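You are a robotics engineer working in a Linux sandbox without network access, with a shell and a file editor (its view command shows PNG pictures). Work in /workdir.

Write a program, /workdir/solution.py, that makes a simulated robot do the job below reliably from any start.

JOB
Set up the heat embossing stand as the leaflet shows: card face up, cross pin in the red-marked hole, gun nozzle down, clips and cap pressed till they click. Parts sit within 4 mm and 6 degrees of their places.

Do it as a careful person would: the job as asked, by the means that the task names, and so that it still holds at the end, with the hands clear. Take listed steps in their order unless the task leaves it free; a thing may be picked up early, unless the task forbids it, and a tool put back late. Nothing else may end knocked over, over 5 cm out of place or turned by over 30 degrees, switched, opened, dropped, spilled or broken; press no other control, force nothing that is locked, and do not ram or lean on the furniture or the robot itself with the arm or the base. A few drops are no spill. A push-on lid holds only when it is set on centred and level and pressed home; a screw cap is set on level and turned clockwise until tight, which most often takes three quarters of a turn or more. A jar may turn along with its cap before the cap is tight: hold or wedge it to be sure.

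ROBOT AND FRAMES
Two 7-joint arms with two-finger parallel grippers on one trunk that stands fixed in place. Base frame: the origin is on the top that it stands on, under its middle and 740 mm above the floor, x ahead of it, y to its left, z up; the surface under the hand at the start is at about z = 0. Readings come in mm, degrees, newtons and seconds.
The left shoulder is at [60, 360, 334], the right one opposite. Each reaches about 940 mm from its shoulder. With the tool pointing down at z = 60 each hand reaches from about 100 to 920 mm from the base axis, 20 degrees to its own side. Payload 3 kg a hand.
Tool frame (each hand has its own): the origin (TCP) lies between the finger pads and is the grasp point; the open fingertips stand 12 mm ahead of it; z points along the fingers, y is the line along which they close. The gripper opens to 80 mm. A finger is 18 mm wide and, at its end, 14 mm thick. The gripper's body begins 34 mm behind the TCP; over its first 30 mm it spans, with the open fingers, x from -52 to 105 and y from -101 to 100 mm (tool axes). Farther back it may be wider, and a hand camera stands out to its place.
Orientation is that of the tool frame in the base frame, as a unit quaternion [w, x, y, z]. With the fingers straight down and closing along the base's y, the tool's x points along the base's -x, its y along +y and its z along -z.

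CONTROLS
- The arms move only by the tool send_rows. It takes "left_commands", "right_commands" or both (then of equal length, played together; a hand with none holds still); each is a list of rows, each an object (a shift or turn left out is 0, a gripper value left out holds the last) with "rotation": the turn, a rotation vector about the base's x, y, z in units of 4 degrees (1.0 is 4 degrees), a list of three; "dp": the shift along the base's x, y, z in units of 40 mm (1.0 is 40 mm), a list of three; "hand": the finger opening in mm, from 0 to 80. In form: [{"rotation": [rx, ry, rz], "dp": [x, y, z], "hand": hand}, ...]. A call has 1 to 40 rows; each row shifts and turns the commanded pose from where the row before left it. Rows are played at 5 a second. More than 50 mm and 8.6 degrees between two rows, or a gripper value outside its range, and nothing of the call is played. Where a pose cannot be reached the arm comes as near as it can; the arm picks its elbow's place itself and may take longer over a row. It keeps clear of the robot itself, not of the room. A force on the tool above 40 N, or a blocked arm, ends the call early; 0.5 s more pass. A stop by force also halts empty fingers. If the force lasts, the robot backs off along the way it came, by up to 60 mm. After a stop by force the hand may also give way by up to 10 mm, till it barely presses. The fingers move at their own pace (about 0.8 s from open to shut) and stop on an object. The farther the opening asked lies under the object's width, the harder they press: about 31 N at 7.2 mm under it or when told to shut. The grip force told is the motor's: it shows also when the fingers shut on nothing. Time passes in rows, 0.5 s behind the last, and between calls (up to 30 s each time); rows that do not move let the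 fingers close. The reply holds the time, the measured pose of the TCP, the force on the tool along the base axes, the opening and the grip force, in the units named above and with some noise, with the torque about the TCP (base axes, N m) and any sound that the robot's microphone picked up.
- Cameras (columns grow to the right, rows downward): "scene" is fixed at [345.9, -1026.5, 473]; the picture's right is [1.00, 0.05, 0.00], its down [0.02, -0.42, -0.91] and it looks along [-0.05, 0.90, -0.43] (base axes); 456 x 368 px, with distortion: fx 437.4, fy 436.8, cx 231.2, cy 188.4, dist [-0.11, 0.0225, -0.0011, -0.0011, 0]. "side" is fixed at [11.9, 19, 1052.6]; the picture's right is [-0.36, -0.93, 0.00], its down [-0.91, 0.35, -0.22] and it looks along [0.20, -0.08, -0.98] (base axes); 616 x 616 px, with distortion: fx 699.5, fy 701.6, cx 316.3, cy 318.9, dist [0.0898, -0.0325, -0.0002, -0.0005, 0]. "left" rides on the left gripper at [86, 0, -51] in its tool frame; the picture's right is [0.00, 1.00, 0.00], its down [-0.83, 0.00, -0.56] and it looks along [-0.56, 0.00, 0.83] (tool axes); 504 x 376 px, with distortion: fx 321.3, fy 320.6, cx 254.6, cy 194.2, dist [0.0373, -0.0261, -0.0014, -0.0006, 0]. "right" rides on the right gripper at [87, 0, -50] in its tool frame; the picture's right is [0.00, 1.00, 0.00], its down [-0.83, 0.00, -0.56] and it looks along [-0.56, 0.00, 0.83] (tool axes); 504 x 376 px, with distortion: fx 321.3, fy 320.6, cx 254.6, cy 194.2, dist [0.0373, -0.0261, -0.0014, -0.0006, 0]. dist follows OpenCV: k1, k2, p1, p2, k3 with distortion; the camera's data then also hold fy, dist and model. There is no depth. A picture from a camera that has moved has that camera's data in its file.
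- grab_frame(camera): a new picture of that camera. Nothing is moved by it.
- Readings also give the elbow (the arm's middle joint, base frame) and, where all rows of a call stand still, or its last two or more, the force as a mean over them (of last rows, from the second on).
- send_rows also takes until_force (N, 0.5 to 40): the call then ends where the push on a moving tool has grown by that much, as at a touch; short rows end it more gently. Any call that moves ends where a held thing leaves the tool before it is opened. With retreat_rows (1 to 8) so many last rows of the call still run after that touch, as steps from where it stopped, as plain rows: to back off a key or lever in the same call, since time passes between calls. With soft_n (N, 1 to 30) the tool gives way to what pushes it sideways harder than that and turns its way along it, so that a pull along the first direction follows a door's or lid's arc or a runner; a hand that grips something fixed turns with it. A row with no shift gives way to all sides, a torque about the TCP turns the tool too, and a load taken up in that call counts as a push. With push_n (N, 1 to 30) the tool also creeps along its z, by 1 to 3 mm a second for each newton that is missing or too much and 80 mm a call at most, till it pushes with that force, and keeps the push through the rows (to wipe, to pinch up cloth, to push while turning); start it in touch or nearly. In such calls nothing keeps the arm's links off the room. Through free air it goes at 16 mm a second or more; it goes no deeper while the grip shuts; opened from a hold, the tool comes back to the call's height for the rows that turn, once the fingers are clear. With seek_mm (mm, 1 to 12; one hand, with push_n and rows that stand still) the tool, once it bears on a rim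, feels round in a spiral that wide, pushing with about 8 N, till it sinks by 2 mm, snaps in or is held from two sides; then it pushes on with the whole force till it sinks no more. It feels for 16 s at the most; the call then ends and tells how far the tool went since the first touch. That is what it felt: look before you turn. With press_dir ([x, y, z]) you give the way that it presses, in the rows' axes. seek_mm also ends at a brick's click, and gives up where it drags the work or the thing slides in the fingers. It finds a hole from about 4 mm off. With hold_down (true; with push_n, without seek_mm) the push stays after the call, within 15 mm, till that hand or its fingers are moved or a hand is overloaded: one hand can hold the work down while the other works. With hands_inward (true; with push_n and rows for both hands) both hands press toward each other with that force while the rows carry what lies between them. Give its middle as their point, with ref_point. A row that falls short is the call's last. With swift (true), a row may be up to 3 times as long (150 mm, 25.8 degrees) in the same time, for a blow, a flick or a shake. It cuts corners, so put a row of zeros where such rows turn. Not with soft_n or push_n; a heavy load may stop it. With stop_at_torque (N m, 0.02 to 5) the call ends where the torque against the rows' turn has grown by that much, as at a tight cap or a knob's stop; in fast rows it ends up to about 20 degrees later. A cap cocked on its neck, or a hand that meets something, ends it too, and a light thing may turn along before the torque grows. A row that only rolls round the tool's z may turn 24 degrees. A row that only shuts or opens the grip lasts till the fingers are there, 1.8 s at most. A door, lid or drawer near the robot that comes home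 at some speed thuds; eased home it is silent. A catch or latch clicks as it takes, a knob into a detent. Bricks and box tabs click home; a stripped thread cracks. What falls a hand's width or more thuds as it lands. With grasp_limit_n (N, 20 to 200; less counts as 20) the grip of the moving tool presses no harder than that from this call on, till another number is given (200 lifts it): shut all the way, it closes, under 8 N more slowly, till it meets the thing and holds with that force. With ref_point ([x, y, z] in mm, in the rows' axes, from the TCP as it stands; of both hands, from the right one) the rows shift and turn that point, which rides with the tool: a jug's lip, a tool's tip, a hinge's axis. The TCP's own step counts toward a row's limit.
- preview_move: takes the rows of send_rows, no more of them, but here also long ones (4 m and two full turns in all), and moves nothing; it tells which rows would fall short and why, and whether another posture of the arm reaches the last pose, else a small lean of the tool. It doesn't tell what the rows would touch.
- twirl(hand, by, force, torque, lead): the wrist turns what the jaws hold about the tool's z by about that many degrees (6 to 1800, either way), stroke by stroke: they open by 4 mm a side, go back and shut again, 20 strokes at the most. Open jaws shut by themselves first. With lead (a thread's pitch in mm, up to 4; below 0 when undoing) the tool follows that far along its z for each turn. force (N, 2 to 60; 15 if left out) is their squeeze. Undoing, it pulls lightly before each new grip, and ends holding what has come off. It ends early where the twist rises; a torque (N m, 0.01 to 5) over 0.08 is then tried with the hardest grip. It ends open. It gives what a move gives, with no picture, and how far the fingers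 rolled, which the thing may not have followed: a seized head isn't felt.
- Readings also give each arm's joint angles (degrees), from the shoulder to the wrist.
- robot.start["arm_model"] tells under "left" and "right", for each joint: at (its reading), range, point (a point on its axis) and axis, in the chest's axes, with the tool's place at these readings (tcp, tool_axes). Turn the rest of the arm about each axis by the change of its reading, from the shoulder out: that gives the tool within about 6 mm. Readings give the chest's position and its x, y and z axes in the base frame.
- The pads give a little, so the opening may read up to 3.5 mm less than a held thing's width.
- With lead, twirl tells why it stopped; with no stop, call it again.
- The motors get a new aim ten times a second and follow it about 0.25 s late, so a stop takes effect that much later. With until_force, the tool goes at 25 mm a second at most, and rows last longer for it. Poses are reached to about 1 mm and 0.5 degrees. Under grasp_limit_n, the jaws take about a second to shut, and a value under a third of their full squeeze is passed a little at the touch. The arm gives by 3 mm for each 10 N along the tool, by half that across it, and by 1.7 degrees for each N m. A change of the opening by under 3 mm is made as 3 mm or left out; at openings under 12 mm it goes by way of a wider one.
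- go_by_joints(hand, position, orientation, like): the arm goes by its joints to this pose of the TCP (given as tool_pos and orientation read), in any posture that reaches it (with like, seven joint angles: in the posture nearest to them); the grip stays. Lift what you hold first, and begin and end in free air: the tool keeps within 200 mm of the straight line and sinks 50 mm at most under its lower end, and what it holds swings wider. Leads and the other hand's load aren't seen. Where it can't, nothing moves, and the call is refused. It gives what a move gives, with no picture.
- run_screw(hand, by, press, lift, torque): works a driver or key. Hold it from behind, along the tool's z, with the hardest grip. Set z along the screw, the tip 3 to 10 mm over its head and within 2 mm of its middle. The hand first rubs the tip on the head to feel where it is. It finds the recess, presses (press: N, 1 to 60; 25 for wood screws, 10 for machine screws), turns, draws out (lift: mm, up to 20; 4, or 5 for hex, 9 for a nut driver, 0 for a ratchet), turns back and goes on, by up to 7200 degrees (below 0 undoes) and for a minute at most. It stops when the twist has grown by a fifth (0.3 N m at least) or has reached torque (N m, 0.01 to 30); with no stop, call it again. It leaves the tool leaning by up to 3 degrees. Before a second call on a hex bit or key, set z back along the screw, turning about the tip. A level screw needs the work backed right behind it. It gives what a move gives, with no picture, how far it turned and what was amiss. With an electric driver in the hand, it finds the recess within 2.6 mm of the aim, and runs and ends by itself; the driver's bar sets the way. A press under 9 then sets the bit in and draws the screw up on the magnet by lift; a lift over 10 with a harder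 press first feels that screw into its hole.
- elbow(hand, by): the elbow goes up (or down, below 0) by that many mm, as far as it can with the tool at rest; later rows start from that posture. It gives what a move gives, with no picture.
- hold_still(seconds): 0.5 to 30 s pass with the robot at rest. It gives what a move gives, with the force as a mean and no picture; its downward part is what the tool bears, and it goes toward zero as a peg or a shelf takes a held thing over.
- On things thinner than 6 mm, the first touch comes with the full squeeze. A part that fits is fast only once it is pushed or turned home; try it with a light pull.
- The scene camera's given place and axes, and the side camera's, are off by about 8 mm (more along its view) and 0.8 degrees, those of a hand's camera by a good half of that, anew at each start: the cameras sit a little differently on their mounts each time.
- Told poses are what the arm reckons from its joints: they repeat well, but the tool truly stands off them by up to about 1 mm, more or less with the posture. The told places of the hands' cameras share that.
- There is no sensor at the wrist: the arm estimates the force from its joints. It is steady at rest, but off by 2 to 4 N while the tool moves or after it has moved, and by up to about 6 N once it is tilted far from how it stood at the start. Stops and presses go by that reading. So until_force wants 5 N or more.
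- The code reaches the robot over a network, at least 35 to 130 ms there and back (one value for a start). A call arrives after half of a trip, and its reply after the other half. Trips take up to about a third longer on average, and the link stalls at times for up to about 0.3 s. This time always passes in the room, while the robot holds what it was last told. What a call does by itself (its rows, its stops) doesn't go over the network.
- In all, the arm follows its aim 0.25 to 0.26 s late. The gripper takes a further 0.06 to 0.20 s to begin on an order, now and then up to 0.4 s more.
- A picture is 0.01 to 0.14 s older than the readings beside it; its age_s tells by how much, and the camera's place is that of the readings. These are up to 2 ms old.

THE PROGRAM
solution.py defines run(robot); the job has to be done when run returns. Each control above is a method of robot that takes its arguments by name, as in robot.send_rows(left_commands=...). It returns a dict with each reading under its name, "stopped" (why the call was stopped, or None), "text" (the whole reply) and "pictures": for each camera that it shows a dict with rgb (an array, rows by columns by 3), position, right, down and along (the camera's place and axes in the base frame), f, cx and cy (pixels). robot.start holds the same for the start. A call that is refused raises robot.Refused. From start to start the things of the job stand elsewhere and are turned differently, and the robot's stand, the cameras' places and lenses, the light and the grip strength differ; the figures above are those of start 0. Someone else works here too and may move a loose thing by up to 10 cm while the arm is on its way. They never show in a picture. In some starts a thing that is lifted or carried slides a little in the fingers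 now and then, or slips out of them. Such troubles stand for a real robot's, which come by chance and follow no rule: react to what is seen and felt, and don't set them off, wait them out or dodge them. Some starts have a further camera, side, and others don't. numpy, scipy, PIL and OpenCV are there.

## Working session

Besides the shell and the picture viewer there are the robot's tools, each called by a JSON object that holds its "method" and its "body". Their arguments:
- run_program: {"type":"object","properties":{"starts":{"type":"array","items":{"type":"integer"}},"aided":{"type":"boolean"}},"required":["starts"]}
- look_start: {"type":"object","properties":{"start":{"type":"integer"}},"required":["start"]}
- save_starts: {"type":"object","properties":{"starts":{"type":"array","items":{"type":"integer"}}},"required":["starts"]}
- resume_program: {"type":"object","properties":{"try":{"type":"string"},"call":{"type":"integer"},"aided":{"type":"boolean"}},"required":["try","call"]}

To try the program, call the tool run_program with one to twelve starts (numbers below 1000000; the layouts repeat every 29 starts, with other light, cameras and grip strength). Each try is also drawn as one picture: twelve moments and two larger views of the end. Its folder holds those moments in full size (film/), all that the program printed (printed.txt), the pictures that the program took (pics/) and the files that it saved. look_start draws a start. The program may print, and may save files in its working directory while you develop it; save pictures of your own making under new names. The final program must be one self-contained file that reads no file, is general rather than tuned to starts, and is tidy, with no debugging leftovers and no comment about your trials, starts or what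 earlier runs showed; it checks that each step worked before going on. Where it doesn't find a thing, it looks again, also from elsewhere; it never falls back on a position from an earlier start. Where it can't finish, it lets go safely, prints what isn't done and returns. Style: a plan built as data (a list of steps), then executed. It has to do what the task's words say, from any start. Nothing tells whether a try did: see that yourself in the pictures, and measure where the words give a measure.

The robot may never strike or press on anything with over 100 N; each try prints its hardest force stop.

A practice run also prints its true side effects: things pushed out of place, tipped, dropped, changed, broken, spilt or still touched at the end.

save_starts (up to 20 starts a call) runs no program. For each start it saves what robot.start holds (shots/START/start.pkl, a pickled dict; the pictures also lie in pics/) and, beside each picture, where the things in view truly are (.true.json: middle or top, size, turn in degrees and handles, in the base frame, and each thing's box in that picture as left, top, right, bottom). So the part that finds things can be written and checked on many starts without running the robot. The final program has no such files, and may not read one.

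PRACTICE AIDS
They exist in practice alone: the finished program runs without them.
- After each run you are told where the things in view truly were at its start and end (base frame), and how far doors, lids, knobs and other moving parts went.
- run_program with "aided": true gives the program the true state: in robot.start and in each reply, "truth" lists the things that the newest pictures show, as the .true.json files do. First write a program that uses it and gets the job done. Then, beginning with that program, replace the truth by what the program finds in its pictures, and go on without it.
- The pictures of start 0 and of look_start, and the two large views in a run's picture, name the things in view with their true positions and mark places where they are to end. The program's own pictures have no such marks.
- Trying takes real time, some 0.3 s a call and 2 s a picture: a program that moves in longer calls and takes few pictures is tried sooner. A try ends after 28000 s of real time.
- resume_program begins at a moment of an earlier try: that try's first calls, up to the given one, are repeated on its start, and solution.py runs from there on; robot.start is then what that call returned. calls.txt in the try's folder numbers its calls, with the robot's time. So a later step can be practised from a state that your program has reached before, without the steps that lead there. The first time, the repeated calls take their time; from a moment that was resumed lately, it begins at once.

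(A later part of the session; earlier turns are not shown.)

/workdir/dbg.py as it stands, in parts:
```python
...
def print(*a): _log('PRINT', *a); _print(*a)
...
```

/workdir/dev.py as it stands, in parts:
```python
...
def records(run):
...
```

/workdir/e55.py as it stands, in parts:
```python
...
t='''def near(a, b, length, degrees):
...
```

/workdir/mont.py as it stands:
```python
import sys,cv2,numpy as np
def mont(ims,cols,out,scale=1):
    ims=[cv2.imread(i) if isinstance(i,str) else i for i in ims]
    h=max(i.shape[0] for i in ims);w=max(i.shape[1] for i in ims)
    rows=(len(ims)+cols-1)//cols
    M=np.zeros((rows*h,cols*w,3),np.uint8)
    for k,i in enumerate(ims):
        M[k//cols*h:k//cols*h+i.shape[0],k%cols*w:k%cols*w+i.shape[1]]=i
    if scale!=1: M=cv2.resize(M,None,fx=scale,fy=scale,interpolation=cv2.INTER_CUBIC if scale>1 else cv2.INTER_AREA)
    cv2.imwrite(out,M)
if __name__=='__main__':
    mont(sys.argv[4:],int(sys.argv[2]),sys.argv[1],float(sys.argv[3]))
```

{"method": "run_program", "body": {"starts": [218,219,220,221,222,223,224,225,226,227,228,229]}}

```text
start 218: the program ran to its end; ended at 598 s after 429 calls; force stops 0; side effects: none; picture: runs/064_start218/film.png
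truly, at the start (base frame, mm): gold powder pot middle [140.0, 6.0, 19.0], turned -85.0 degrees; copper powder pot middle [309.0, -203.0, 28.0], turned -73.0 degrees; silver powder pot middle [245.0, -18.0, 28.0], turned 140.0 degrees; white tile middle [380.0, 296.0, 12.0], turned 96.0 degrees; powdered card middle [380.0, 205.0, 20.0], turned -90.0 degrees; square column middle [490.0, 85.0, 88.0], turned -90.0 degrees; cross pin middle [405.0, -288.0, 18.0], turned 152.0 degrees; holder arm middle [372.0, 95.0, 25.0], turned -90.0 degrees; cordless heat gun middle [496.0, -360.0, 32.0], turned -180.0 degrees; red clip middle [170.0, 197.0, 9.0], turned -132.0 degrees; red clip middle [303.0, 259.0, 18.0], turned 52.0 degrees; column cap middle [227.0, 43.0, 17.0], turned -88.0 degrees; heat stand leaflet middle [670.0, -126.0, 133.0], turned -92.0 degrees; napkin middle [431.0, 461.0, 27.0], its own corners [[329.0, 567.0, 45.0], [367.0, 430.0, 0.0], [522.0, 365.0, 8.0], [581.0, 446.0, 15.0]], 23% lying open; patterned paper pad middle [665.0, 540.0, 5.0], turned -83.0 degrees; stand base middle [430.0, -100.0, 31.0], turned -90.0 degrees
truly, at the end (base frame, mm): gold powder pot middle [381.0, -185.0, 42.0], turned -75.0 degrees; copper powder pot middle [430.0, -187.0, 42.0], turned -93.0 degrees; silver powder pot middle [480.0, -185.0, 42.0], turned 111.0 degrees; white tile middle [403.0, -65.0, 27.0], turned 90.0 degrees; powdered card middle [403.0, -65.0, 33.0], turned -90.0 degrees; square column middle [476.0, -65.0, 102.0], turned -90.0 degrees; cross pin middle [476.0, -69.0, 110.0], turned -2.0 degrees; holder arm middle [432.0, -65.0, 126.0], turned -90.0 degrees; cordless heat gun middle [397.0, -65.0, 175.0], turned -81.0 degrees; red clip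 middle [402.0, -12.0, 44.0], turned -162.0 degrees; red clip middle [402.0, -118.0, 44.0], turned 22.0 degrees; column cap middle [474.0, -65.0, 181.0], turned -109.0 degrees
The stand is set up.

start 219: the program ran to its end; ended at 649 s after 475 calls; force stops 0; side effects: none; picture: runs/064_start219/film.png
truly, at the start (base frame, mm): gold powder pot middle [182.0, -146.0, 17.0], turned 85.0 degrees; copper powder pot middle [199.0, -206.0, 19.0], turned 113.0 degrees; silver powder pot middle [291.0, -97.0, 28.0], turned 134.0 degrees; white tile middle [557.0, 230.0, 12.0], turned -164.0 degrees; powdered card middle [380.0, 205.0, 20.0], turned -90.0 degrees; square column middle [490.0, 85.0, 88.0], turned -90.0 degrees; cross pin middle [406.0, -288.0, 18.0], turned 152.0 degrees; holder arm middle [372.0, 95.0, 25.0], turned -90.0 degrees; cordless heat gun middle [496.0, -360.0, 32.0], turned -180.0 degrees; red clip middle [163.0, 171.0, 9.0], turned 125.0 degrees; red clip middle [227.0, 275.0, 18.0], turned -75.0 degrees; column cap middle [322.0, 6.0, 17.0], turned 92.0 degrees; stand base middle [430.0, -100.0, 31.0], turned -90.0 degrees; heat stand leaflet middle [670.0, -100.0, 133.0], turned -90.0 degrees; purple project board middle [385.0, -100.0, 16.0], turned -90.0 degrees; napkin middle [431.0, 461.0, 27.0], its own corners [[329.0, 567.0, 45.0], [367.0, 430.0, 0.0], [522.0, 366.0, 8.0], [581.0, 447.0, 15.0]], 23% lying open
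truly, at the end (base frame, mm): gold powder pot middle [381.0, -186.0, 42.0], turned -153.0 degrees; copper powder pot middle [431.0, -186.0, 42.0], turned 113.0 degrees; silver powder pot middle [481.0, -186.0, 42.0], turned 113.0 degrees; white tile middle [403.0, -65.0, 27.0], turned 90.0 degrees; powdered card middle [402.0, -65.0, 33.0], turned -90.0 degrees; square column middle [476.0, -64.0, 102.0], turned -90.0 degrees; cross pin middle [476.0, -68.0, 110.0], turned -1.0 degrees; holder arm middle [432.0, -64.0, 126.0], turned -90.0 degrees; cordless heat gun middle [397.0, -63.0, 175.0], turned -71.0 degrees; red clip middle [402.0, -12.0, 44.0], turned 96.0 degrees; red clip middle [402.0, -118.0, 44.0], turned -55.0 degrees; column cap middle [474.0, -64.0, 181.0], turned 52.0 degrees
The stand is set up.

start 220: the program ran to its end; ended at 668 s after 490 calls; force stops 0; side effects: none; picture: runs/064_start220/film.png
truly, at the start (base frame, mm): gold powder pot middle [301.0, -46.0, 28.0], turned 154.0 degrees; copper powder pot middle [305.0, 11.0, 28.0], turned 85.0 degrees; silver powder pot middle [180.0, 56.0, 17.0], turned 88.0 degrees; white tile middle [485.0, 355.0, 11.0], turned 117.0 degrees; powdered card middle [380.0, 255.0, 20.0], turned -90.0 degrees; square column middle [490.0, 135.0, 88.0], turned -90.0 degrees; cross pin middle [405.0, -238.0, 18.0], turned 152.0 degrees; holder arm middle [372.0, 145.0, 25.0], turned -90.0 degrees; cordless heat gun middle [496.0, -310.0, 32.0], turned -180.0 degrees; red clip middle [268.0, 229.0, 18.0], turned 81.0 degrees; red clip middle [222.0, 331.0, 18.0], turned -103.0 degrees; column cap middle [299.0, 63.0, 17.0], turned -13.0 degrees; heat stand leaflet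 middle [670.0, -50.0, 133.0], turned -90.0 degrees; napkin middle [431.0, 511.0, 27.0], its own corners [[329.0, 617.0, 45.0], [367.0, 480.0, 0.0], [522.0, 415.0, 8.0], [581.0, 496.0, 15.0]], 23% lying open; stand base middle [430.0, -50.0, 31.0], turned -90.0 degrees; patterned paper pad middle [665.0, 590.0, 5.0], turned -83.0 degrees
truly, at the end (base frame, mm): gold powder pot middle [381.0, -137.0, 42.0], turned 154.0 degrees; copper powder pot middle [430.0, -136.0, 42.0], turned 36.0 degrees; silver powder pot middle [479.0, -136.0, 42.0], turned -5.0 degrees; white tile middle [402.0, -15.0, 27.0], turned 90.0 degrees; powdered card middle [403.0, -15.0, 33.0], turned -90.0 degrees; square column middle [476.0, -15.0, 102.0], turned -90.0 degrees; cross pin middle [475.0, -19.0, 110.0], turned -180.0 degrees; holder arm middle [432.0, -15.0, 126.0], turned -90.0 degrees; cordless heat gun middle [397.0, -15.0, 175.0], turned -51.0 degrees; red clip middle [402.0, -68.0, 44.0], turned 51.0 degrees; red clip middle [402.0, 38.0, 44.0], turned -113.0 degrees; column cap middle [474.0, -15.0, 181.0], turned -82.0 degrees
Trying again, as the column has left the fingers.
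The stand is set up.

start 221: the program ran to its end; ended at 633 s after 463 calls; force stops 0; side effects: none; picture: runs/064_start221/film.png
truly, at the start (base frame, mm): gold powder pot middle [282.0, -141.0, 28.0], turned 27.0 degrees; copper powder pot middle [197.0, -168.0, 19.0], turned 154.0 degrees; silver powder pot middle [272.0, -205.0, 28.0], turned 13.0 degrees; white tile middle [504.0, 280.0, 13.0], turned -22.0 degrees; powdered card middle [380.0, 205.0, 20.0], turned -90.0 degrees; square column middle [490.0, 85.0, 88.0], turned -90.0 degrees; cross pin middle [405.0, -288.0, 18.0], turned 152.0 degrees; holder arm middle [372.0, 95.0, 25.0], turned -90.0 degrees; cordless heat gun middle [496.0, -360.0, 32.0], turned -180.0 degrees; red clip middle [171.0, 237.0, 9.0], turned 16.0 degrees; red clip middle [285.0, 191.0, 18.0], turned 47.0 degrees; column cap middle [213.0, 43.0, 14.0], turned -144.0 degrees; heat stand leaflet middle [669.0, -22.0, 133.0], turned -91.0 degrees; stand base middle [430.0, -100.0, 31.0], turned -90.0 degrees; purple project board middle [385.0, -100.0, 16.0], turned -90.0 degrees; napkin middle [431.0, 461.0, 27.0], its own corners [[329.0, 567.0, 45.0], [367.0, 430.0, 0.0], [522.0, 365.0, 8.0], [581.0, 446.0, 15.0]], 23% lying open
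truly, at the end (base frame, mm): gold powder pot middle [381.0, -186.0, 42.0], turned 35.0 degrees; copper powder pot middle [431.0, -187.0, 42.0], turned -169.0 degrees; silver powder pot middle [481.0, -187.0, 42.0], turned 44.0 degrees; white tile middle [403.0, -65.0, 27.0], turned -90.0 degrees; powdered card middle [403.0, -65.0, 33.0], turned -90.0 degrees; square column middle [477.0, -65.0, 102.0], turned -90.0 degrees; cross pin middle [476.0, -69.0, 110.0], turned 0.0 degrees; holder arm middle [432.0, -64.0, 126.0], turned -90.0 degrees; cordless heat gun middle [397.0, -64.0, 175.0], turned -72.0 degrees; red clip middle [403.0, -118.0, 44.0], turned 18.0 degrees; red clip middle [403.0, -12.0, 44.0], turned 26.0 degrees; column cap middle [474.0, -64.0, 181.0], turned 111.0 degrees
Trying again, as the copper pot has left the fingers.
The stand is set up.

start 222: the program ran to its end; ended at 769 s after 577 calls; force stops 0; side effects: none; picture: runs/064_start222/film.png
truly, at the start (base frame, mm): gold powder pot middle [248.0, -182.0, 28.0], turned -160.0 degrees; copper powder pot middle [134.0, -74.0, 17.0], turned -104.0 degrees; silver powder pot middle [132.0, -198.0, 17.0], turned 85.0 degrees; white tile middle [513.0, 122.0, 11.0], turned -166.0 degrees; powdered card middle [330.0, 155.0, 20.0], turned -90.0 degrees; square column middle [440.0, 35.0, 88.0], turned -90.0 degrees; cross pin middle [356.0, -338.0, 18.0], turned 152.0 degrees; holder arm middle [322.0, 45.0, 25.0], turned -90.0 degrees; cordless heat gun middle [446.0, -410.0, 32.0], turned -180.0 degrees; red clip middle [210.0, 174.0, 18.0], turned 28.0 degrees; red clip middle [210.0, 63.0, 18.0], turned -62.0 degrees; column cap middle [208.0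, -17.0, 17.0], turned 39.0 degrees; stand base middle [380.0, -150.0, 31.0], turned -90.0 degrees; heat stand leaflet middle [615.0, -153.0, 133.0], turned -90.0 degrees; purple project board middle [335.0, -150.0, 16.0], turned -90.0 degrees; napkin middle [381.0, 411.0, 27.0], its own corners [[279.0, 517.0, 45.0], [317.0, 380.0, 0.0], [472.0, 316.0, 8.0], [531.0, 397.0, 15.0]], 23% lying open
truly, at the end (base frame, mm): gold powder pot middle [331.0, -236.0, 42.0], turned -150.0 degrees; copper powder pot middle [381.0, -236.0, 42.0], turned -141.0 degrees; silver powder pot middle [431.0, -236.0, 42.0], turned 15.0 degrees; white tile middle [353.0, -115.0, 27.0], turned -90.0 degrees; powdered card middle [352.0, -115.0, 33.0], turned -90.0 degrees; square column middle [426.0, -115.0, 102.0], turned -90.0 degrees; cross pin middle [425.0, -118.0, 110.0], turned -1.0 degrees; holder arm middle [382.0, -115.0, 126.0], turned -90.0 degrees; cordless heat gun middle [347.0, -114.0, 175.0], turned -92.0 degrees; red clip middle [352.0, -62.0, 44.0], turned -2.0 degrees; red clip middle [352.0, -168.0, 44.0], turned -162.0 degrees; column cap middle [424.0, -115.0, 181.0], turned 26.0 degrees; heat stand leaflet middle [615.0, -153.0, 133.0], turned -90.0 degrees
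The stand is set up.

start 223: the program ran to its end; ended at 599 s after 440 calls; force stops 0; side effects: none; picture: runs/064_start223/film.png
truly, at the start (base frame, mm): gold powder pot middle [247.0, 1.0, 28.0], turned -119.0 degrees; copper powder pot middle [151.0, -23.0, 23.0], turned 22.0 degrees; silver powder pot middle [188.0, -87.0, 28.0], turned -44.0 degrees; white tile middle [472.0, 291.0, 13.0], turned -125.0 degrees; powdered card middle [330.0, 255.0, 20.0], turned -90.0 degrees; square column middle [440.0, 135.0, 88.0], turned -90.0 degrees; cross pin middle [355.0, -238.0, 18.0], turned 152.0 degrees; holder arm middle [322.0, 145.0, 25.0], turned -90.0 degrees; cordless heat gun middle [446.0, -310.0, 32.0], turned -180.0 degrees; red clip middle [215.0, 262.0, 18.0], turned -57.0 degrees; red clip middle [117.0, 164.0, 9.0], turned 180.0 degrees; column cap middle [102.0, 79.0, 8.0], turned 9.0 degrees; heat stand leaflet middle [615.0, -50.0, 133.0], turned -90.0 degrees; stand base middle [380.0, -50.0, 31.0], turned -90.0 degrees; napkin middle [381.0, 511.0, 27.0], its own corners [[279.0, 617.0, 45.0], [317.0, 480.0, 0.0], [472.0, 415.0, 8.0], [531.0, 496.0, 15.0]], 23% lying open; patterned paper pad middle [615.0, 590.0, 5.0], turned -83.0 degrees
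truly, at the end (base frame, mm): gold powder pot middle [331.0, -136.0, 42.0], turned -148.0 degrees; copper powder pot middle [381.0, -137.0, 42.0], turned 120.0 degrees; silver powder pot middle [430.0, -136.0, 42.0], turned -54.0 degrees; white tile middle [353.0, -15.0, 27.0], turned -90.0 degrees; powdered card middle [353.0, -15.0, 33.0], turned -90.0 degrees; square column middle [427.0, -15.0, 102.0], turned -90.0 degrees; cross pin middle [427.0, -18.0, 110.0], turned -178.0 degrees; holder arm middle [382.0, -14.0, 126.0], turned -90.0 degrees; cordless heat gun middle [347.0, -14.0, 175.0], turned -61.0 degrees; red clip middle [353.0, -68.0, 44.0], turned -38.0 degrees; red clip middle [353.0, 38.0, 44.0], turned 150.0 degrees; column cap middle [424.0, -14.0, 181.0], turned -101.0 degrees
The stand is set up.

start 224: the program ran to its end; ended at 619 s after 445 calls; force stops 0; side effects: none; picture: runs/064_start224/film.png
truly, at the start (base frame, mm): gold powder pot middle [178.0, 1.0, 19.0], turned -77.0 degrees; copper powder pot middle [305.0, -32.0, 28.0], turned 110.0 degrees; silver powder pot middle [289.0, -159.0, 28.0], turned 159.0 degrees; white tile middle [560.0, 245.0, 11.0], turned -117.0 degrees; powdered card middle [380.0, 205.0, 20.0], turned -90.0 degrees; square column middle [490.0, 85.0, 88.0], turned -90.0 degrees; cross pin middle [405.0, -288.0, 18.0], turned 152.0 degrees; holder arm middle [372.0, 95.0, 25.0], turned -90.0 degrees; cordless heat gun middle [496.0, -360.0, 32.0], turned -180.0 degrees; red clip middle [258.0, 203.0, 18.0], turned -123.0 degrees; red clip middle [297.0, 338.0, 9.0], turned 13.0 degrees; column cap middle [308.0, 26.0, 17.0], turned 2.0 degrees; heat stand leaflet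 middle [677.0, -113.0, 133.0], turned -91.0 degrees; napkin middle [431.0, 461.0, 27.0], its own corners [[329.0, 567.0, 45.0], [367.0, 430.0, 0.0], [522.0, 365.0, 8.0], [581.0, 446.0, 15.0]], 23% lying open; stand base middle [430.0, -100.0, 31.0], turned -90.0 degrees; purple project board middle [385.0, -100.0, 16.0], turned -90.0 degrees
truly, at the end (base frame, mm): gold powder pot middle [380.0, -187.0, 42.0], turned -156.0 degrees; copper powder pot middle [431.0, -186.0, 42.0], turned 80.0 degrees; silver powder pot middle [480.0, -187.0, 42.0], turned 139.0 degrees; white tile middle [402.0, -65.0, 27.0], turned -90.0 degrees; powdered card middle [402.0, -65.0, 33.0], turned -90.0 degrees; square column middle [476.0, -65.0, 102.0], turned -90.0 degrees; cross pin middle [476.0, -69.0, 110.0], turned -178.0 degrees; holder arm middle [432.0, -65.0, 126.0], turned -90.0 degrees; cordless heat gun middle [397.0, -65.0, 175.0], turned -71.0 degrees; red clip middle [402.0, -12.0, 44.0], turned -154.0 degrees; red clip middle [402.0, -118.0, 44.0], turned 43.0 degrees; column cap middle [474.0, -65.0, 181.0], turned -19.0 degrees
The stand is set up.

start 225: the program ran to its end; ended at 660 s after 459 calls; force stops 0; side effects: none; picture: runs/064_start225/film.png
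truly, at the start (base frame, mm): gold powder pot middle [126.0, -38.0, 17.0], turned -90.0 degrees; copper powder pot middle [128.0, -159.0, 19.0], turned -79.0 degrees; silver powder pot middle [201.0, 53.0, 28.0], turned 169.0 degrees; white tile middle [469.0, 310.0, 13.0], turned -69.0 degrees; powdered card middle [330.0, 255.0, 20.0], turned -90.0 degrees; square column middle [440.0, 135.0, 88.0], turned -90.0 degrees; cross pin middle [355.0, -238.0, 18.0], turned 152.0 degrees; holder arm middle [322.0, 145.0, 25.0], turned -90.0 degrees; cordless heat gun middle [446.0, -310.0, 32.0], turned -180.0 degrees; red clip middle [213.0, 206.0, 18.0], turned -67.0 degrees; red clip middle [184.0, 329.0, 18.0], turned -65.0 degrees; column cap middle [204.0, 132.0, 17.0], turned 33.0 degrees; heat stand leaflet middle [629.0, 37.0, 133.0], turned -90.0 degrees; stand base middle [380.0, -50.0, 31.0], turned -90.0 degrees; purple project board middle [335.0, -50.0, 16.0], turned -90.0 degrees; napkin middle [381.0, 511.0, 27.0], its own corners [[279.0, 617.0, 45.0], [317.0, 480.0, 0.0], [472.0, 415.0, 8.0], [531.0, 496.0, 15.0]], 23% lying open
truly, at the end (base frame, mm): gold powder pot middle [331.0, -136.0, 42.0], turned 127.0 degrees; copper powder pot middle [380.0, -137.0, 42.0], turned -80.0 degrees; silver powder pot middle [430.0, -135.0, 42.0], turned 109.0 degrees; white tile middle [353.0, -15.0, 27.0], turned -90.0 degrees; powdered card middle [352.0, -15.0, 33.0], turned -90.0 degrees; square column middle [426.0, -14.0, 102.0], turned -90.0 degrees; cross pin middle [426.0, -19.0, 110.0], turned -179.0 degrees; holder arm middle [382.0, -15.0, 126.0], turned -90.0 degrees; cordless heat gun middle [347.0, -15.0, 175.0], turned -60.0 degrees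; red clip middle [352.0, 38.0, 44.0], turned -93.0 degrees; red clip middle [352.0, -68.0, 44.0], turned -76.0 degrees; column cap middle [424.0, -14.0, 181.0], turned 2.0 degrees
The stand is set up.

start 226: the program ran to its end; ended at 650 s after 465 calls; force stops 0; side effects: none; picture: runs/064_start226/film.png
truly, at the start (base frame, mm): gold powder pot middle [203.0, -116.0, 19.0], turned -149.0 degrees; copper powder pot middle [200.0, -39.0, 23.0], turned -71.0 degrees; silver powder pot middle [275.0, -174.0, 28.0], turned -59.0 degrees; white tile middle [373.0, 298.0, 12.0], turned -61.0 degrees; powdered card middle [380.0, 205.0, 20.0], turned -90.0 degrees; square column middle [490.0, 85.0, 88.0], turned -90.0 degrees; cross pin middle [406.0, -288.0, 18.0], turned 152.0 degrees; holder arm middle [378.0, 94.0, 25.0], turned 71.0 degrees; cordless heat gun middle [496.0, -360.0, 32.0], turned -180.0 degrees; red clip middle [171.0, 211.0, 9.0], turned 146.0 degrees; red clip middle [258.0, 298.0, 15.0], turned -9.0 degrees; column cap middle [120.0, 49.0, 8.0], turned 45.0 degrees; heat stand leaflet middle [676.0, -102.0, 133.0], turned -91.0 degrees; stand base middle [430.0, -100.0, 31.0], turned -90.0 degrees; purple project board middle [385.0, -100.0, 16.0], turned -90.0 degrees
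truly, at the end (base frame, mm): gold powder pot middle [380.0, -187.0, 42.0], turned -128.0 degrees; copper powder pot middle [431.0, -186.0, 42.0], turned -130.0 degrees; silver powder pot middle [481.0, -186.0, 42.0], turned -79.0 degrees; white tile middle [403.0, -65.0, 27.0], turned -90.0 degrees; powdered card middle [402.0, -65.0, 33.0], turned -90.0 degrees; square column middle [476.0, -65.0, 102.0], turned -90.0 degrees; cross pin middle [476.0, -69.0, 110.0], turned -177.0 degrees; holder arm middle [432.0, -65.0, 126.0], turned -90.0 degrees; cordless heat gun middle [397.0, -64.0, 175.0], turned -72.0 degrees; red clip middle [402.0, -118.0, 44.0], turned 157.0 degrees; red clip middle [402.0, -12.0, 44.0], turned 2.0 degrees; column cap middle [474.0, -65.0, 181.0], turned -125.0 degrees
The stand is set up.

start 227: the program ran to its end; ended at 861 s after 568 calls; force stops 0; side effects: none; picture: runs/064_start227/film.png
truly, at the start (base frame, mm): gold powder pot middle [244.0, -89.0, 28.0], turned 36.0 degrees; copper powder pot middle [245.0, -199.0, 28.0], turned -155.0 degrees; silver powder pot middle [146.0, -78.0, 19.0], turned -100.0 degrees; white tile middle [407.0, 223.0, 13.0], turned 105.0 degrees; powdered card middle [330.0, 205.0, 20.0], turned -90.0 degrees; square column middle [440.0, 85.0, 88.0], turned -90.0 degrees; cross pin middle [356.0, -288.0, 18.0], turned 152.0 degrees; holder arm middle [322.0, 95.0, 25.0], turned -90.0 degrees; cordless heat gun middle [446.0, -360.0, 32.0], turned -180.0 degrees; red clip middle [117.0, 205.0, 9.0], turned -67.0 degrees; red clip middle [164.0, 280.0, 16.0], turned 170.0 degrees; column cap middle [160.0, 74.0, 13.0], turned -92.0 degrees; heat stand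 leaflet middle [620.0, -122.0, 133.0], turned -90.0 degrees; teal ribbon reel middle [670.0, -600.0, 10.0], turned 90.0 degrees; stand base middle [380.0, -100.0, 31.0], turned -90.0 degrees; gold ribbon reel middle [646.0, -704.0, 30.0], turned 90.0 degrees
truly, at the end (base frame, mm): gold powder pot middle [331.0, -187.0, 42.0], turned 36.0 degrees; copper powder pot middle [380.0, -186.0, 42.0], turned -165.0 degrees; silver powder pot middle [430.0, -187.0, 42.0], turned -140.0 degrees; white tile middle [352.0, -65.0, 27.0], turned 90.0 degrees; powdered card middle [352.0, -65.0, 33.0], turned -90.0 degrees; square column middle [426.0, -65.0, 102.0], turned -90.0 degrees; cross pin middle [426.0, -68.0, 110.0], turned -2.0 degrees; holder arm middle [382.0, -65.0, 126.0], turned -90.0 degrees; cordless heat gun middle [347.0, -64.0, 175.0], turned -80.0 degrees; red clip middle [352.0, -118.0, 44.0], turned -32.0 degrees; red clip middle [352.0, -12.0, 44.0], turned -89.0 degrees; column cap middle [424.0, -65.0, 181.0], turned 177.0 degrees
The stand is set up.

start 228: the program ran to its end; ended at 625 s after 459 calls; force stops 0; side effects: none; picture: runs/064_start228/film.png
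truly, at the start (base frame, mm): gold powder pot middle [184.0, -44.0, 17.0], turned 91.0 degrees; copper powder pot middle [281.0, -24.0, 28.0], turned 98.0 degrees; silver powder pot middle [262.0, -187.0, 28.0], turned 35.0 degrees; white tile middle [506.0, 273.0, 13.0], turned -131.0 degrees; powdered card middle [380.0, 205.0, 20.0], turned -90.0 degrees; square column middle [490.0, 85.0, 88.0], turned -90.0 degrees; cross pin middle [405.0, -288.0, 18.0], turned 152.0 degrees; holder arm middle [372.0, 95.0, 25.0], turned -90.0 degrees; cordless heat gun middle [496.0, -360.0, 32.0], turned -180.0 degrees; red clip middle [168.0, 200.0, 9.0], turned -139.0 degrees; red clip middle [223.0, 117.0, 18.0], turned 126.0 degrees; column cap middle [187.0, 12.0, 8.0], turned 14.0 degrees; heat stand leaflet middle [671.0, -115.0, 133.0], turned -92.0 degrees; stand base middle [430.0, -100.0, 31.0], turned -90.0 degrees; napkin middle [431.0, 461.0, 27.0], its own corners [[329.0, 567.0, 45.0], [367.0, 430.0, 0.0], [522.0, 365.0, 8.0], [581.0, 446.0, 15.0]], 23% lying open; purple project board middle [385.0, -100.0, 16.0], turned -90.0 degrees
truly, at the end (base frame, mm): gold powder pot middle [381.0, -186.0, 42.0], turned -97.0 degrees; copper powder pot middle [430.0, -187.0, 42.0], turned 69.0 degrees; silver powder pot middle [480.0, -186.0, 42.0], turned 15.0 degrees; white tile middle [402.0, -65.0, 27.0], turned -90.0 degrees; powdered card middle [402.0, -65.0, 33.0], turned -90.0 degrees; square column middle [476.0, -65.0, 102.0], turned -90.0 degrees; cross pin middle [476.0, -68.0, 110.0], turned -178.0 degrees; holder arm middle [432.0, -65.0, 126.0], turned -90.0 degrees; cordless heat gun middle [397.0, -64.0, 175.0], turned -70.0 degrees; red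 clip middle [402.0, -118.0, 44.0], turned -178.0 degrees; red clip middle [402.0, -12.0, 44.0], turned 96.0 degrees; column cap middle [474.0, -64.0, 181.0], turned 55.0 degrees
The stand is set up.

start 229: the program ran to its end; ended at 658 s after 460 calls; force stops 0; side effects: none; picture: runs/064_start229/film.png
truly, at the start (base frame, mm): gold powder pot middle [224.0, 7.0, 28.0], turned 11.0 degrees; copper powder pot middle [200.0, -49.0, 28.0], turned 64.0 degrees; silver powder pot middle [126.0, -117.0, 17.0], turned -107.0 degrees; white tile middle [416.0, 331.0, 13.0], turned 118.0 degrees; powdered card middle [330.0, 255.0, 20.0], turned -90.0 degrees; square column middle [440.0, 135.0, 88.0], turned -90.0 degrees; cross pin middle [355.0, -238.0, 18.0], turned 152.0 degrees; holder arm middle [358.0, 171.0, 25.0], turned -92.0 degrees; cordless heat gun middle [446.0, -310.0, 32.0], turned -180.0 degrees; red clip middle [230.0, 270.0, 18.0], turned -90.0 degrees; red clip middle [115.0, 173.0, 9.0], turned -65.0 degrees; column cap middle [205.0, 141.0, 17.0], turned 35.0 degrees; heat stand leaflet middle [625.0, -102.0, 133.0], turned -91.0 degrees; stand base middle [380.0, -50.0, 31.0], turned -90.0 degrees; napkin middle [381.0, 511.0, 27.0], its own corners [[279.0, 617.0, 45.0], [317.0, 480.0, 0.0], [472.0, 415.0, 8.0], [531.0, 496.0, 15.0]], 23% lying open; patterned paper pad middle [615.0, 590.0, 5.0], turned -83.0 degrees
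truly, at the end (base frame, mm): gold powder pot middle [330.0, -136.0, 42.0], turned -29.0 degrees; copper powder pot middle [380.0, -137.0, 42.0], turned 34.0 degrees; silver powder pot middle [429.0, -136.0, 42.0], turned -131.0 degrees; white tile middle [352.0, -15.0, 27.0], turned 90.0 degrees; powdered card middle [351.0, -14.0, 33.0], turned -89.0 degrees; square column middle [426.0, -15.0, 102.0], turned -90.0 degrees; cross pin middle [425.0, -20.0, 110.0], turned 180.0 degrees; holder arm middle [382.0, -16.0, 126.0], turned -90.0 degrees; cordless heat gun middle [347.0, -15.0, 175.0], turned -72.0 degrees; red clip middle [352.0, -68.0, 44.0], turned -50.0 degrees; red clip middle [352.0, 38.0, 44.0], turned -94.0 degrees; column cap middle [423.0, -15.0, 181.0], turned 5.0 degrees
The stand is set up.
```

View /workdir/runs/064_start220/film.png

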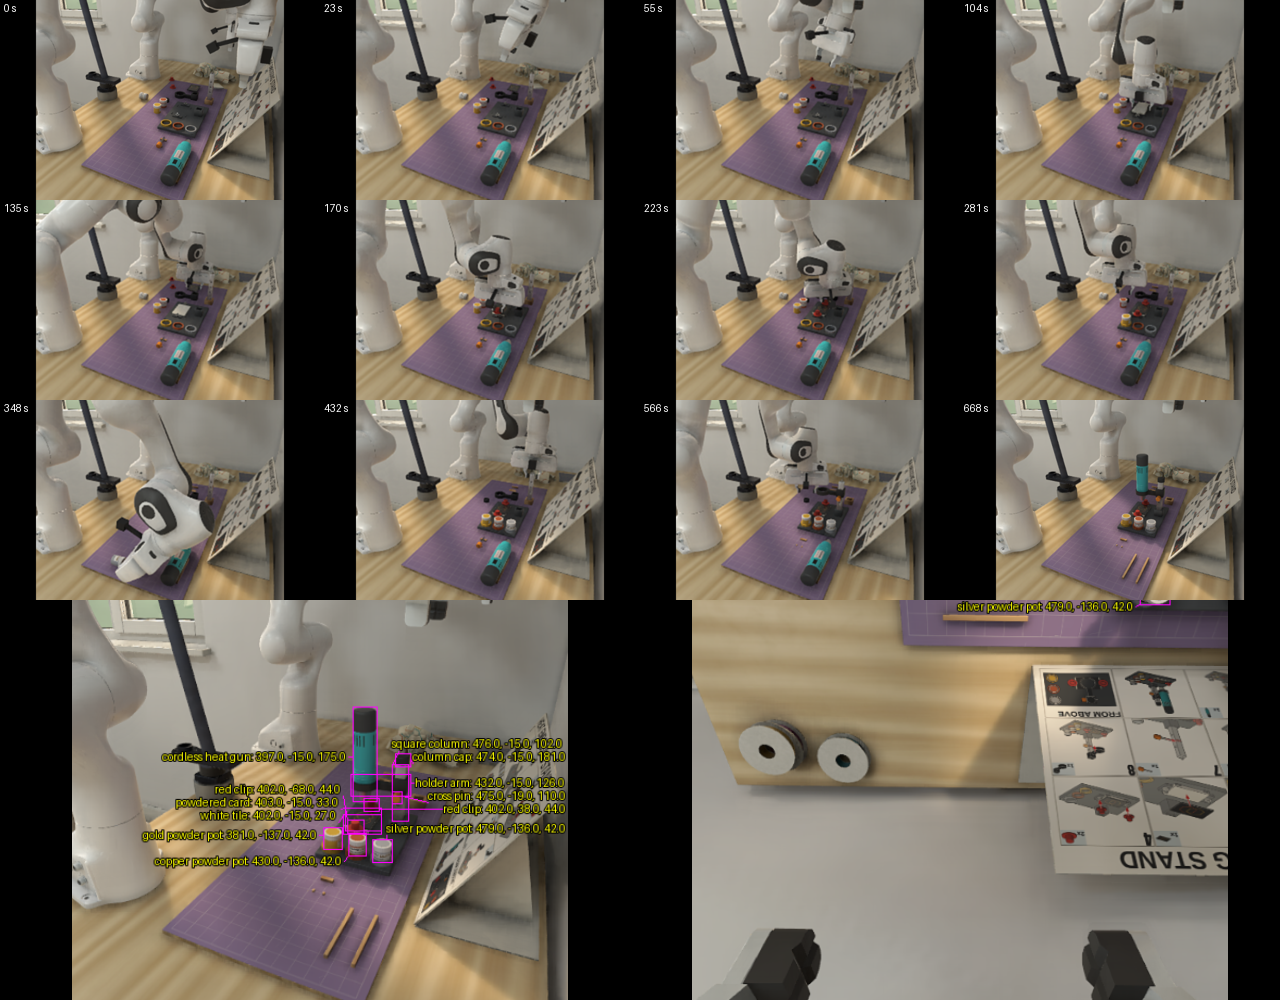

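```bash
cd /workdir && python3 - <<'E'
import glob,os,cv2
from mont import mont
ims=[]
for s in range(218,230):
    fs=sorted(glob.glob(f'runs/064_start{s}/pics/*.png'),key=lambda f:int(os.path.basename(f).split('_')[0]))
    fs=[f for f in fs if f.endswith(('left.png','right.png'))]
    im=cv2.imread(fs[-2]); im=(255*(im/255.)**.75).astype('uint8'); cv2.putText(im,str(s),(5,20),0,.7,(255,255,255),2); ims.append(im)
mont(ims,4,'v/s.png')
E
grep -il "snap" runs/064_start218/*; head -5 runs/064_start218/calls.txt; for s in $(seq 218 229); do echo -n "$s: "; tr '\n' '|' < runs/064_start$s/printed.txt; echo; done
```

```text
runs/064_start218/solution.py
1 0.1 s preview_move
2 1.9 s send_rows
3 2.1 s preview_move
4 3.9 s send_rows
5 4.9 s send_rows
218: The stand is set up.|
219: The stand is set up.|
220: Trying again, as the column has left the fingers.|The stand is set up.|
221: Trying again, as the copper pot has left the fingers.|The stand is set up.|
222: The stand is set up.|
223: The stand is set up.|
224: The stand is set up.|
225: The stand is set up.|
226: The stand is set up.|
227: The stand is set up.|
228: The stand is set up.|
229: The stand is set up.|grep: runs/064_start218/film: Is a directory
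grep: runs/064_start218/pics: Is a directory
```

View /workdir/v/s.png

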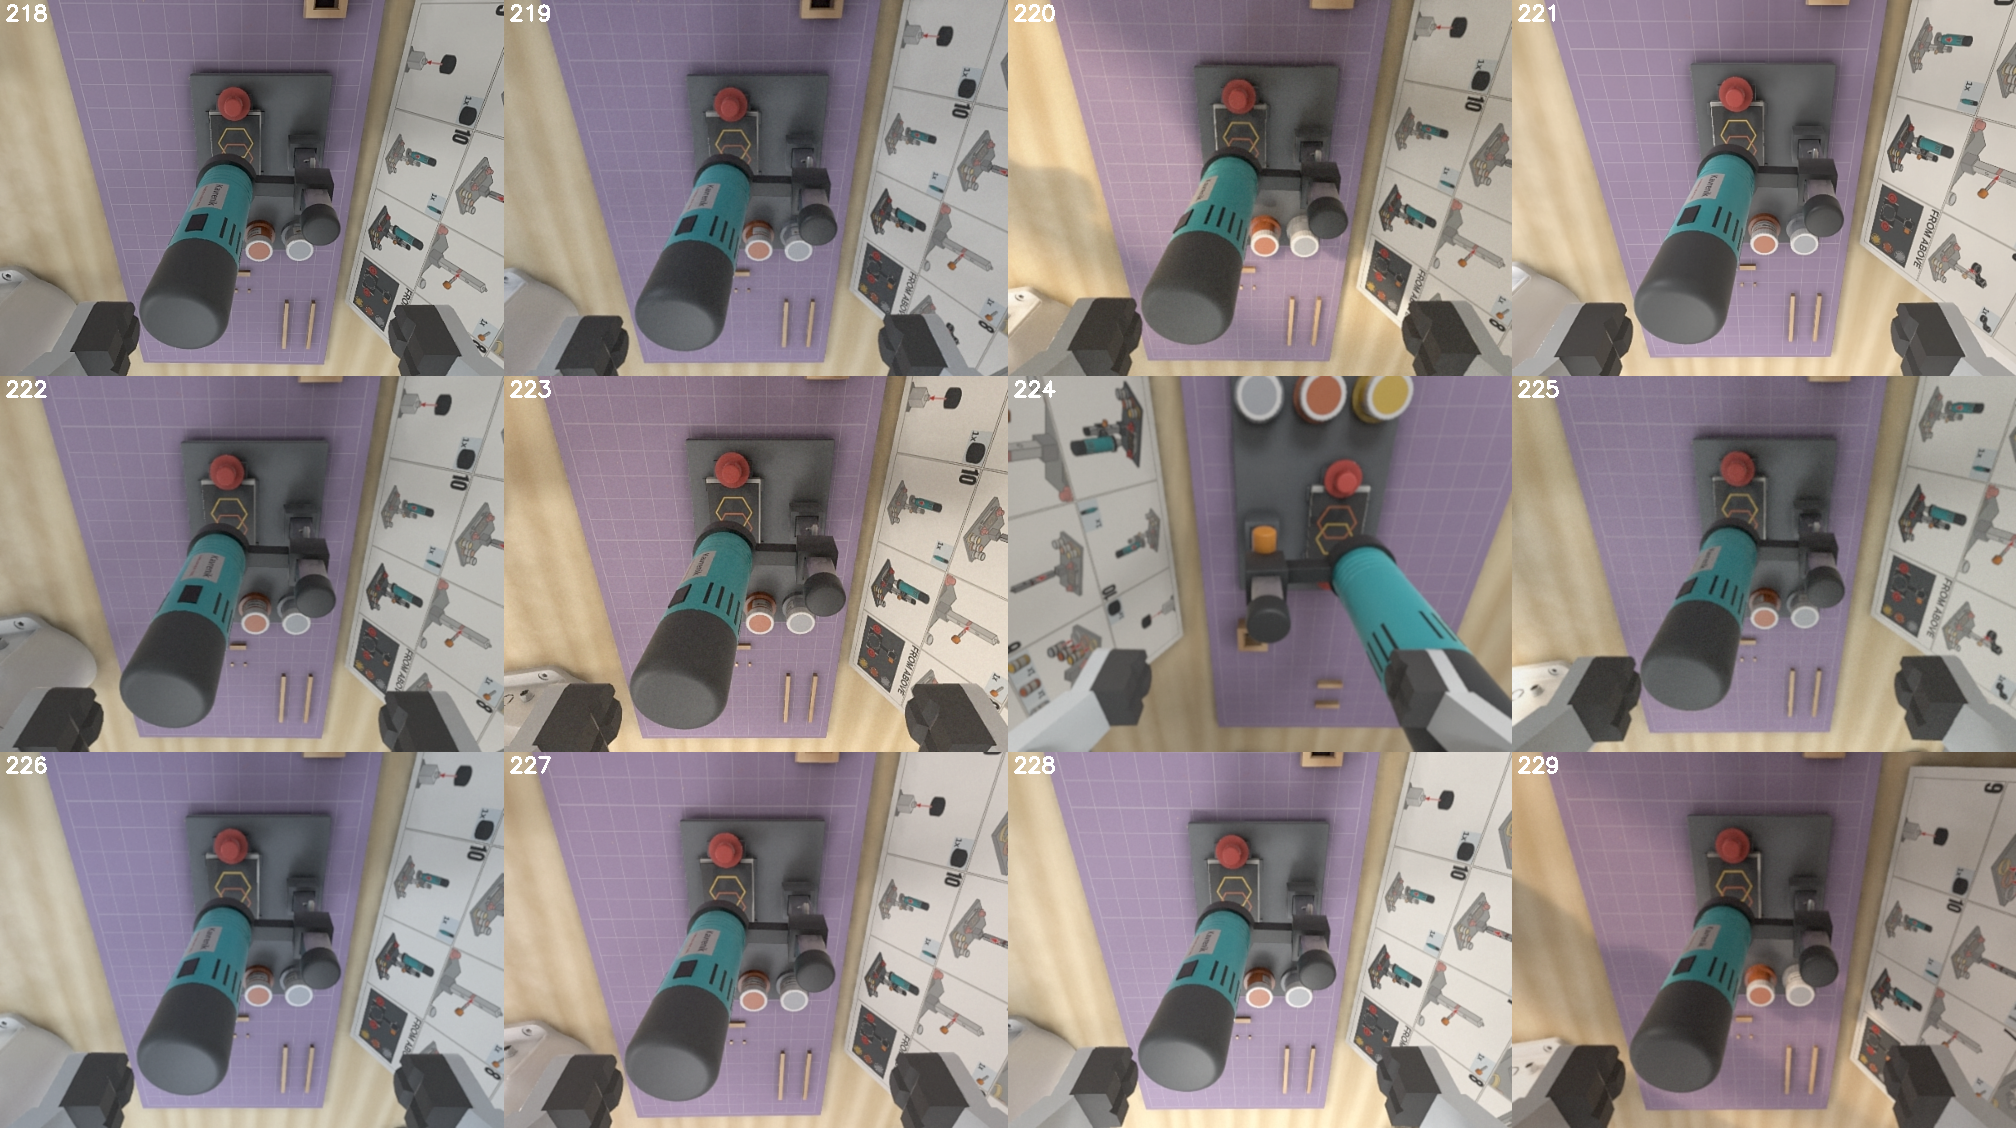

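View /workdir/start0/pics/000_side.png

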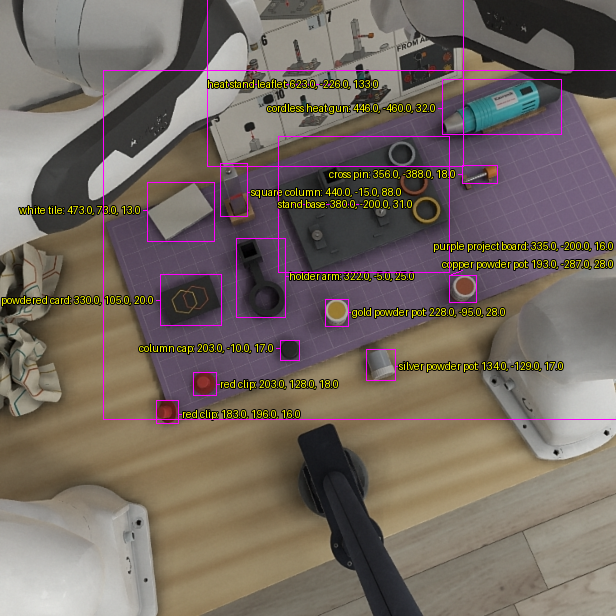

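```bash
cd /workdir && ls v | head -50; ls *.md *.txt 2>/dev/null; cat > t5.py <<'E'
from dev import *
for s in range(206,218):
    rec,view=records(f'063_start{s}'); r=rec[-1]
    print(s,[(t['name'].split()[-1],t['tilt']) for t in r['truth'] if any(k in t['name'] for k in ('gun','holder','column','pin','clip','card','pot'))])
E
python3 t5.py
```

```text
a.png
b.png
c.pkl
c.png
l0.png
l1.png
l2.png
m017_start1.pkl
m018_start1.pkl
p0.png
p1.png
p2.png
p3.png
p4.png
p5.png
p6.png
p7.png
p8.png
par.pkl
par2.pkl
s.png
s1.png
s2.png
t.png
206 [('pot', 0), ('pot', 0), ('pot', 0), ('card', 0), ('column', 2), ('pin', 90), ('arm', 4), ('gun', 4), ('clip', 0), ('clip', 0), ('cap', 2)]
207 [('pot', 0), ('pot', 0), ('pot', 0), ('card', 0), ('column', 2), ('pin', 90), ('arm', 4), ('gun', 4), ('clip', 0), ('clip', 0), ('cap', 2)]
208 [('pot', 0), ('pot', 0), ('pot', 0), ('card', 0), ('column', 2), ('pin', 90), ('arm', 4), ('gun', 4), ('clip', 0), ('clip', 0), ('cap', 2), ('reel', 0)]
209 [('pot', 0), ('pot', 0), ('pot', 0), ('card', 0), ('column', 2), ('pin', 90), ('arm', 4), ('gun', 4), ('clip', 0), ('clip', 0), ('cap', 2)]
210 [('pot', 0), ('pot', 0), ('pot', 0), ('card', 0), ('column', 2), ('pin', 89), ('arm', 4), ('gun', 4), ('clip', 0), ('clip', 0), ('cap', 2)]
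211 [('pot', 0), ('pot', 0), ('pot', 0), ('card', 0), ('column', 2), ('pin', 90), ('arm', 4), ('gun', 4), ('clip', 0), ('clip', 0), ('cap', 2)]
212 [('pot', 0), ('pot', 0), ('pot', 0), ('card', 0), ('column', 2), ('pin', 89), ('arm', 4), ('gun', 4), ('clip', 0), ('clip', 0), ('cap', 2)]
213 [('pot', 0), ('pot', 0), ('pot', 0), ('card', 0), ('column', 2), ('pin', 90), ('arm', 4), ('gun', 4), ('clip', 0), ('clip', 0), ('cap', 2)]
214 [('pot', 0), ('pot', 0), ('pot', 0), ('card', 0), ('column', 2), ('pin', 90), ('arm', 4), ('gun', 4), ('clip', 0), ('clip', 0), ('cap', 2)]
215 [('pot', 0), ('pot', 0), ('pot', 0), ('card', 0), ('column', 2), ('pin', 89), ('arm', 4), ('gun', 4), ('clip', 0), ('clip', 0), ('cap', 2)]
216 [('pot', 0), ('pot', 0), ('pot', 0), ('card', 0), ('column', 2), ('pin', 90), ('arm', 4), ('gun', 4), ('clip', 0), ('clip', 0), ('cap', 2), ('reel', 0)]
217 [('pot', 0), ('pot', 0), ('pot', 0), ('card', 0), ('column', 2), ('pin', 90), ('arm', 4), ('gun', 4), ('clip', 0), ('clip', 0), ('cap', 2)]
```

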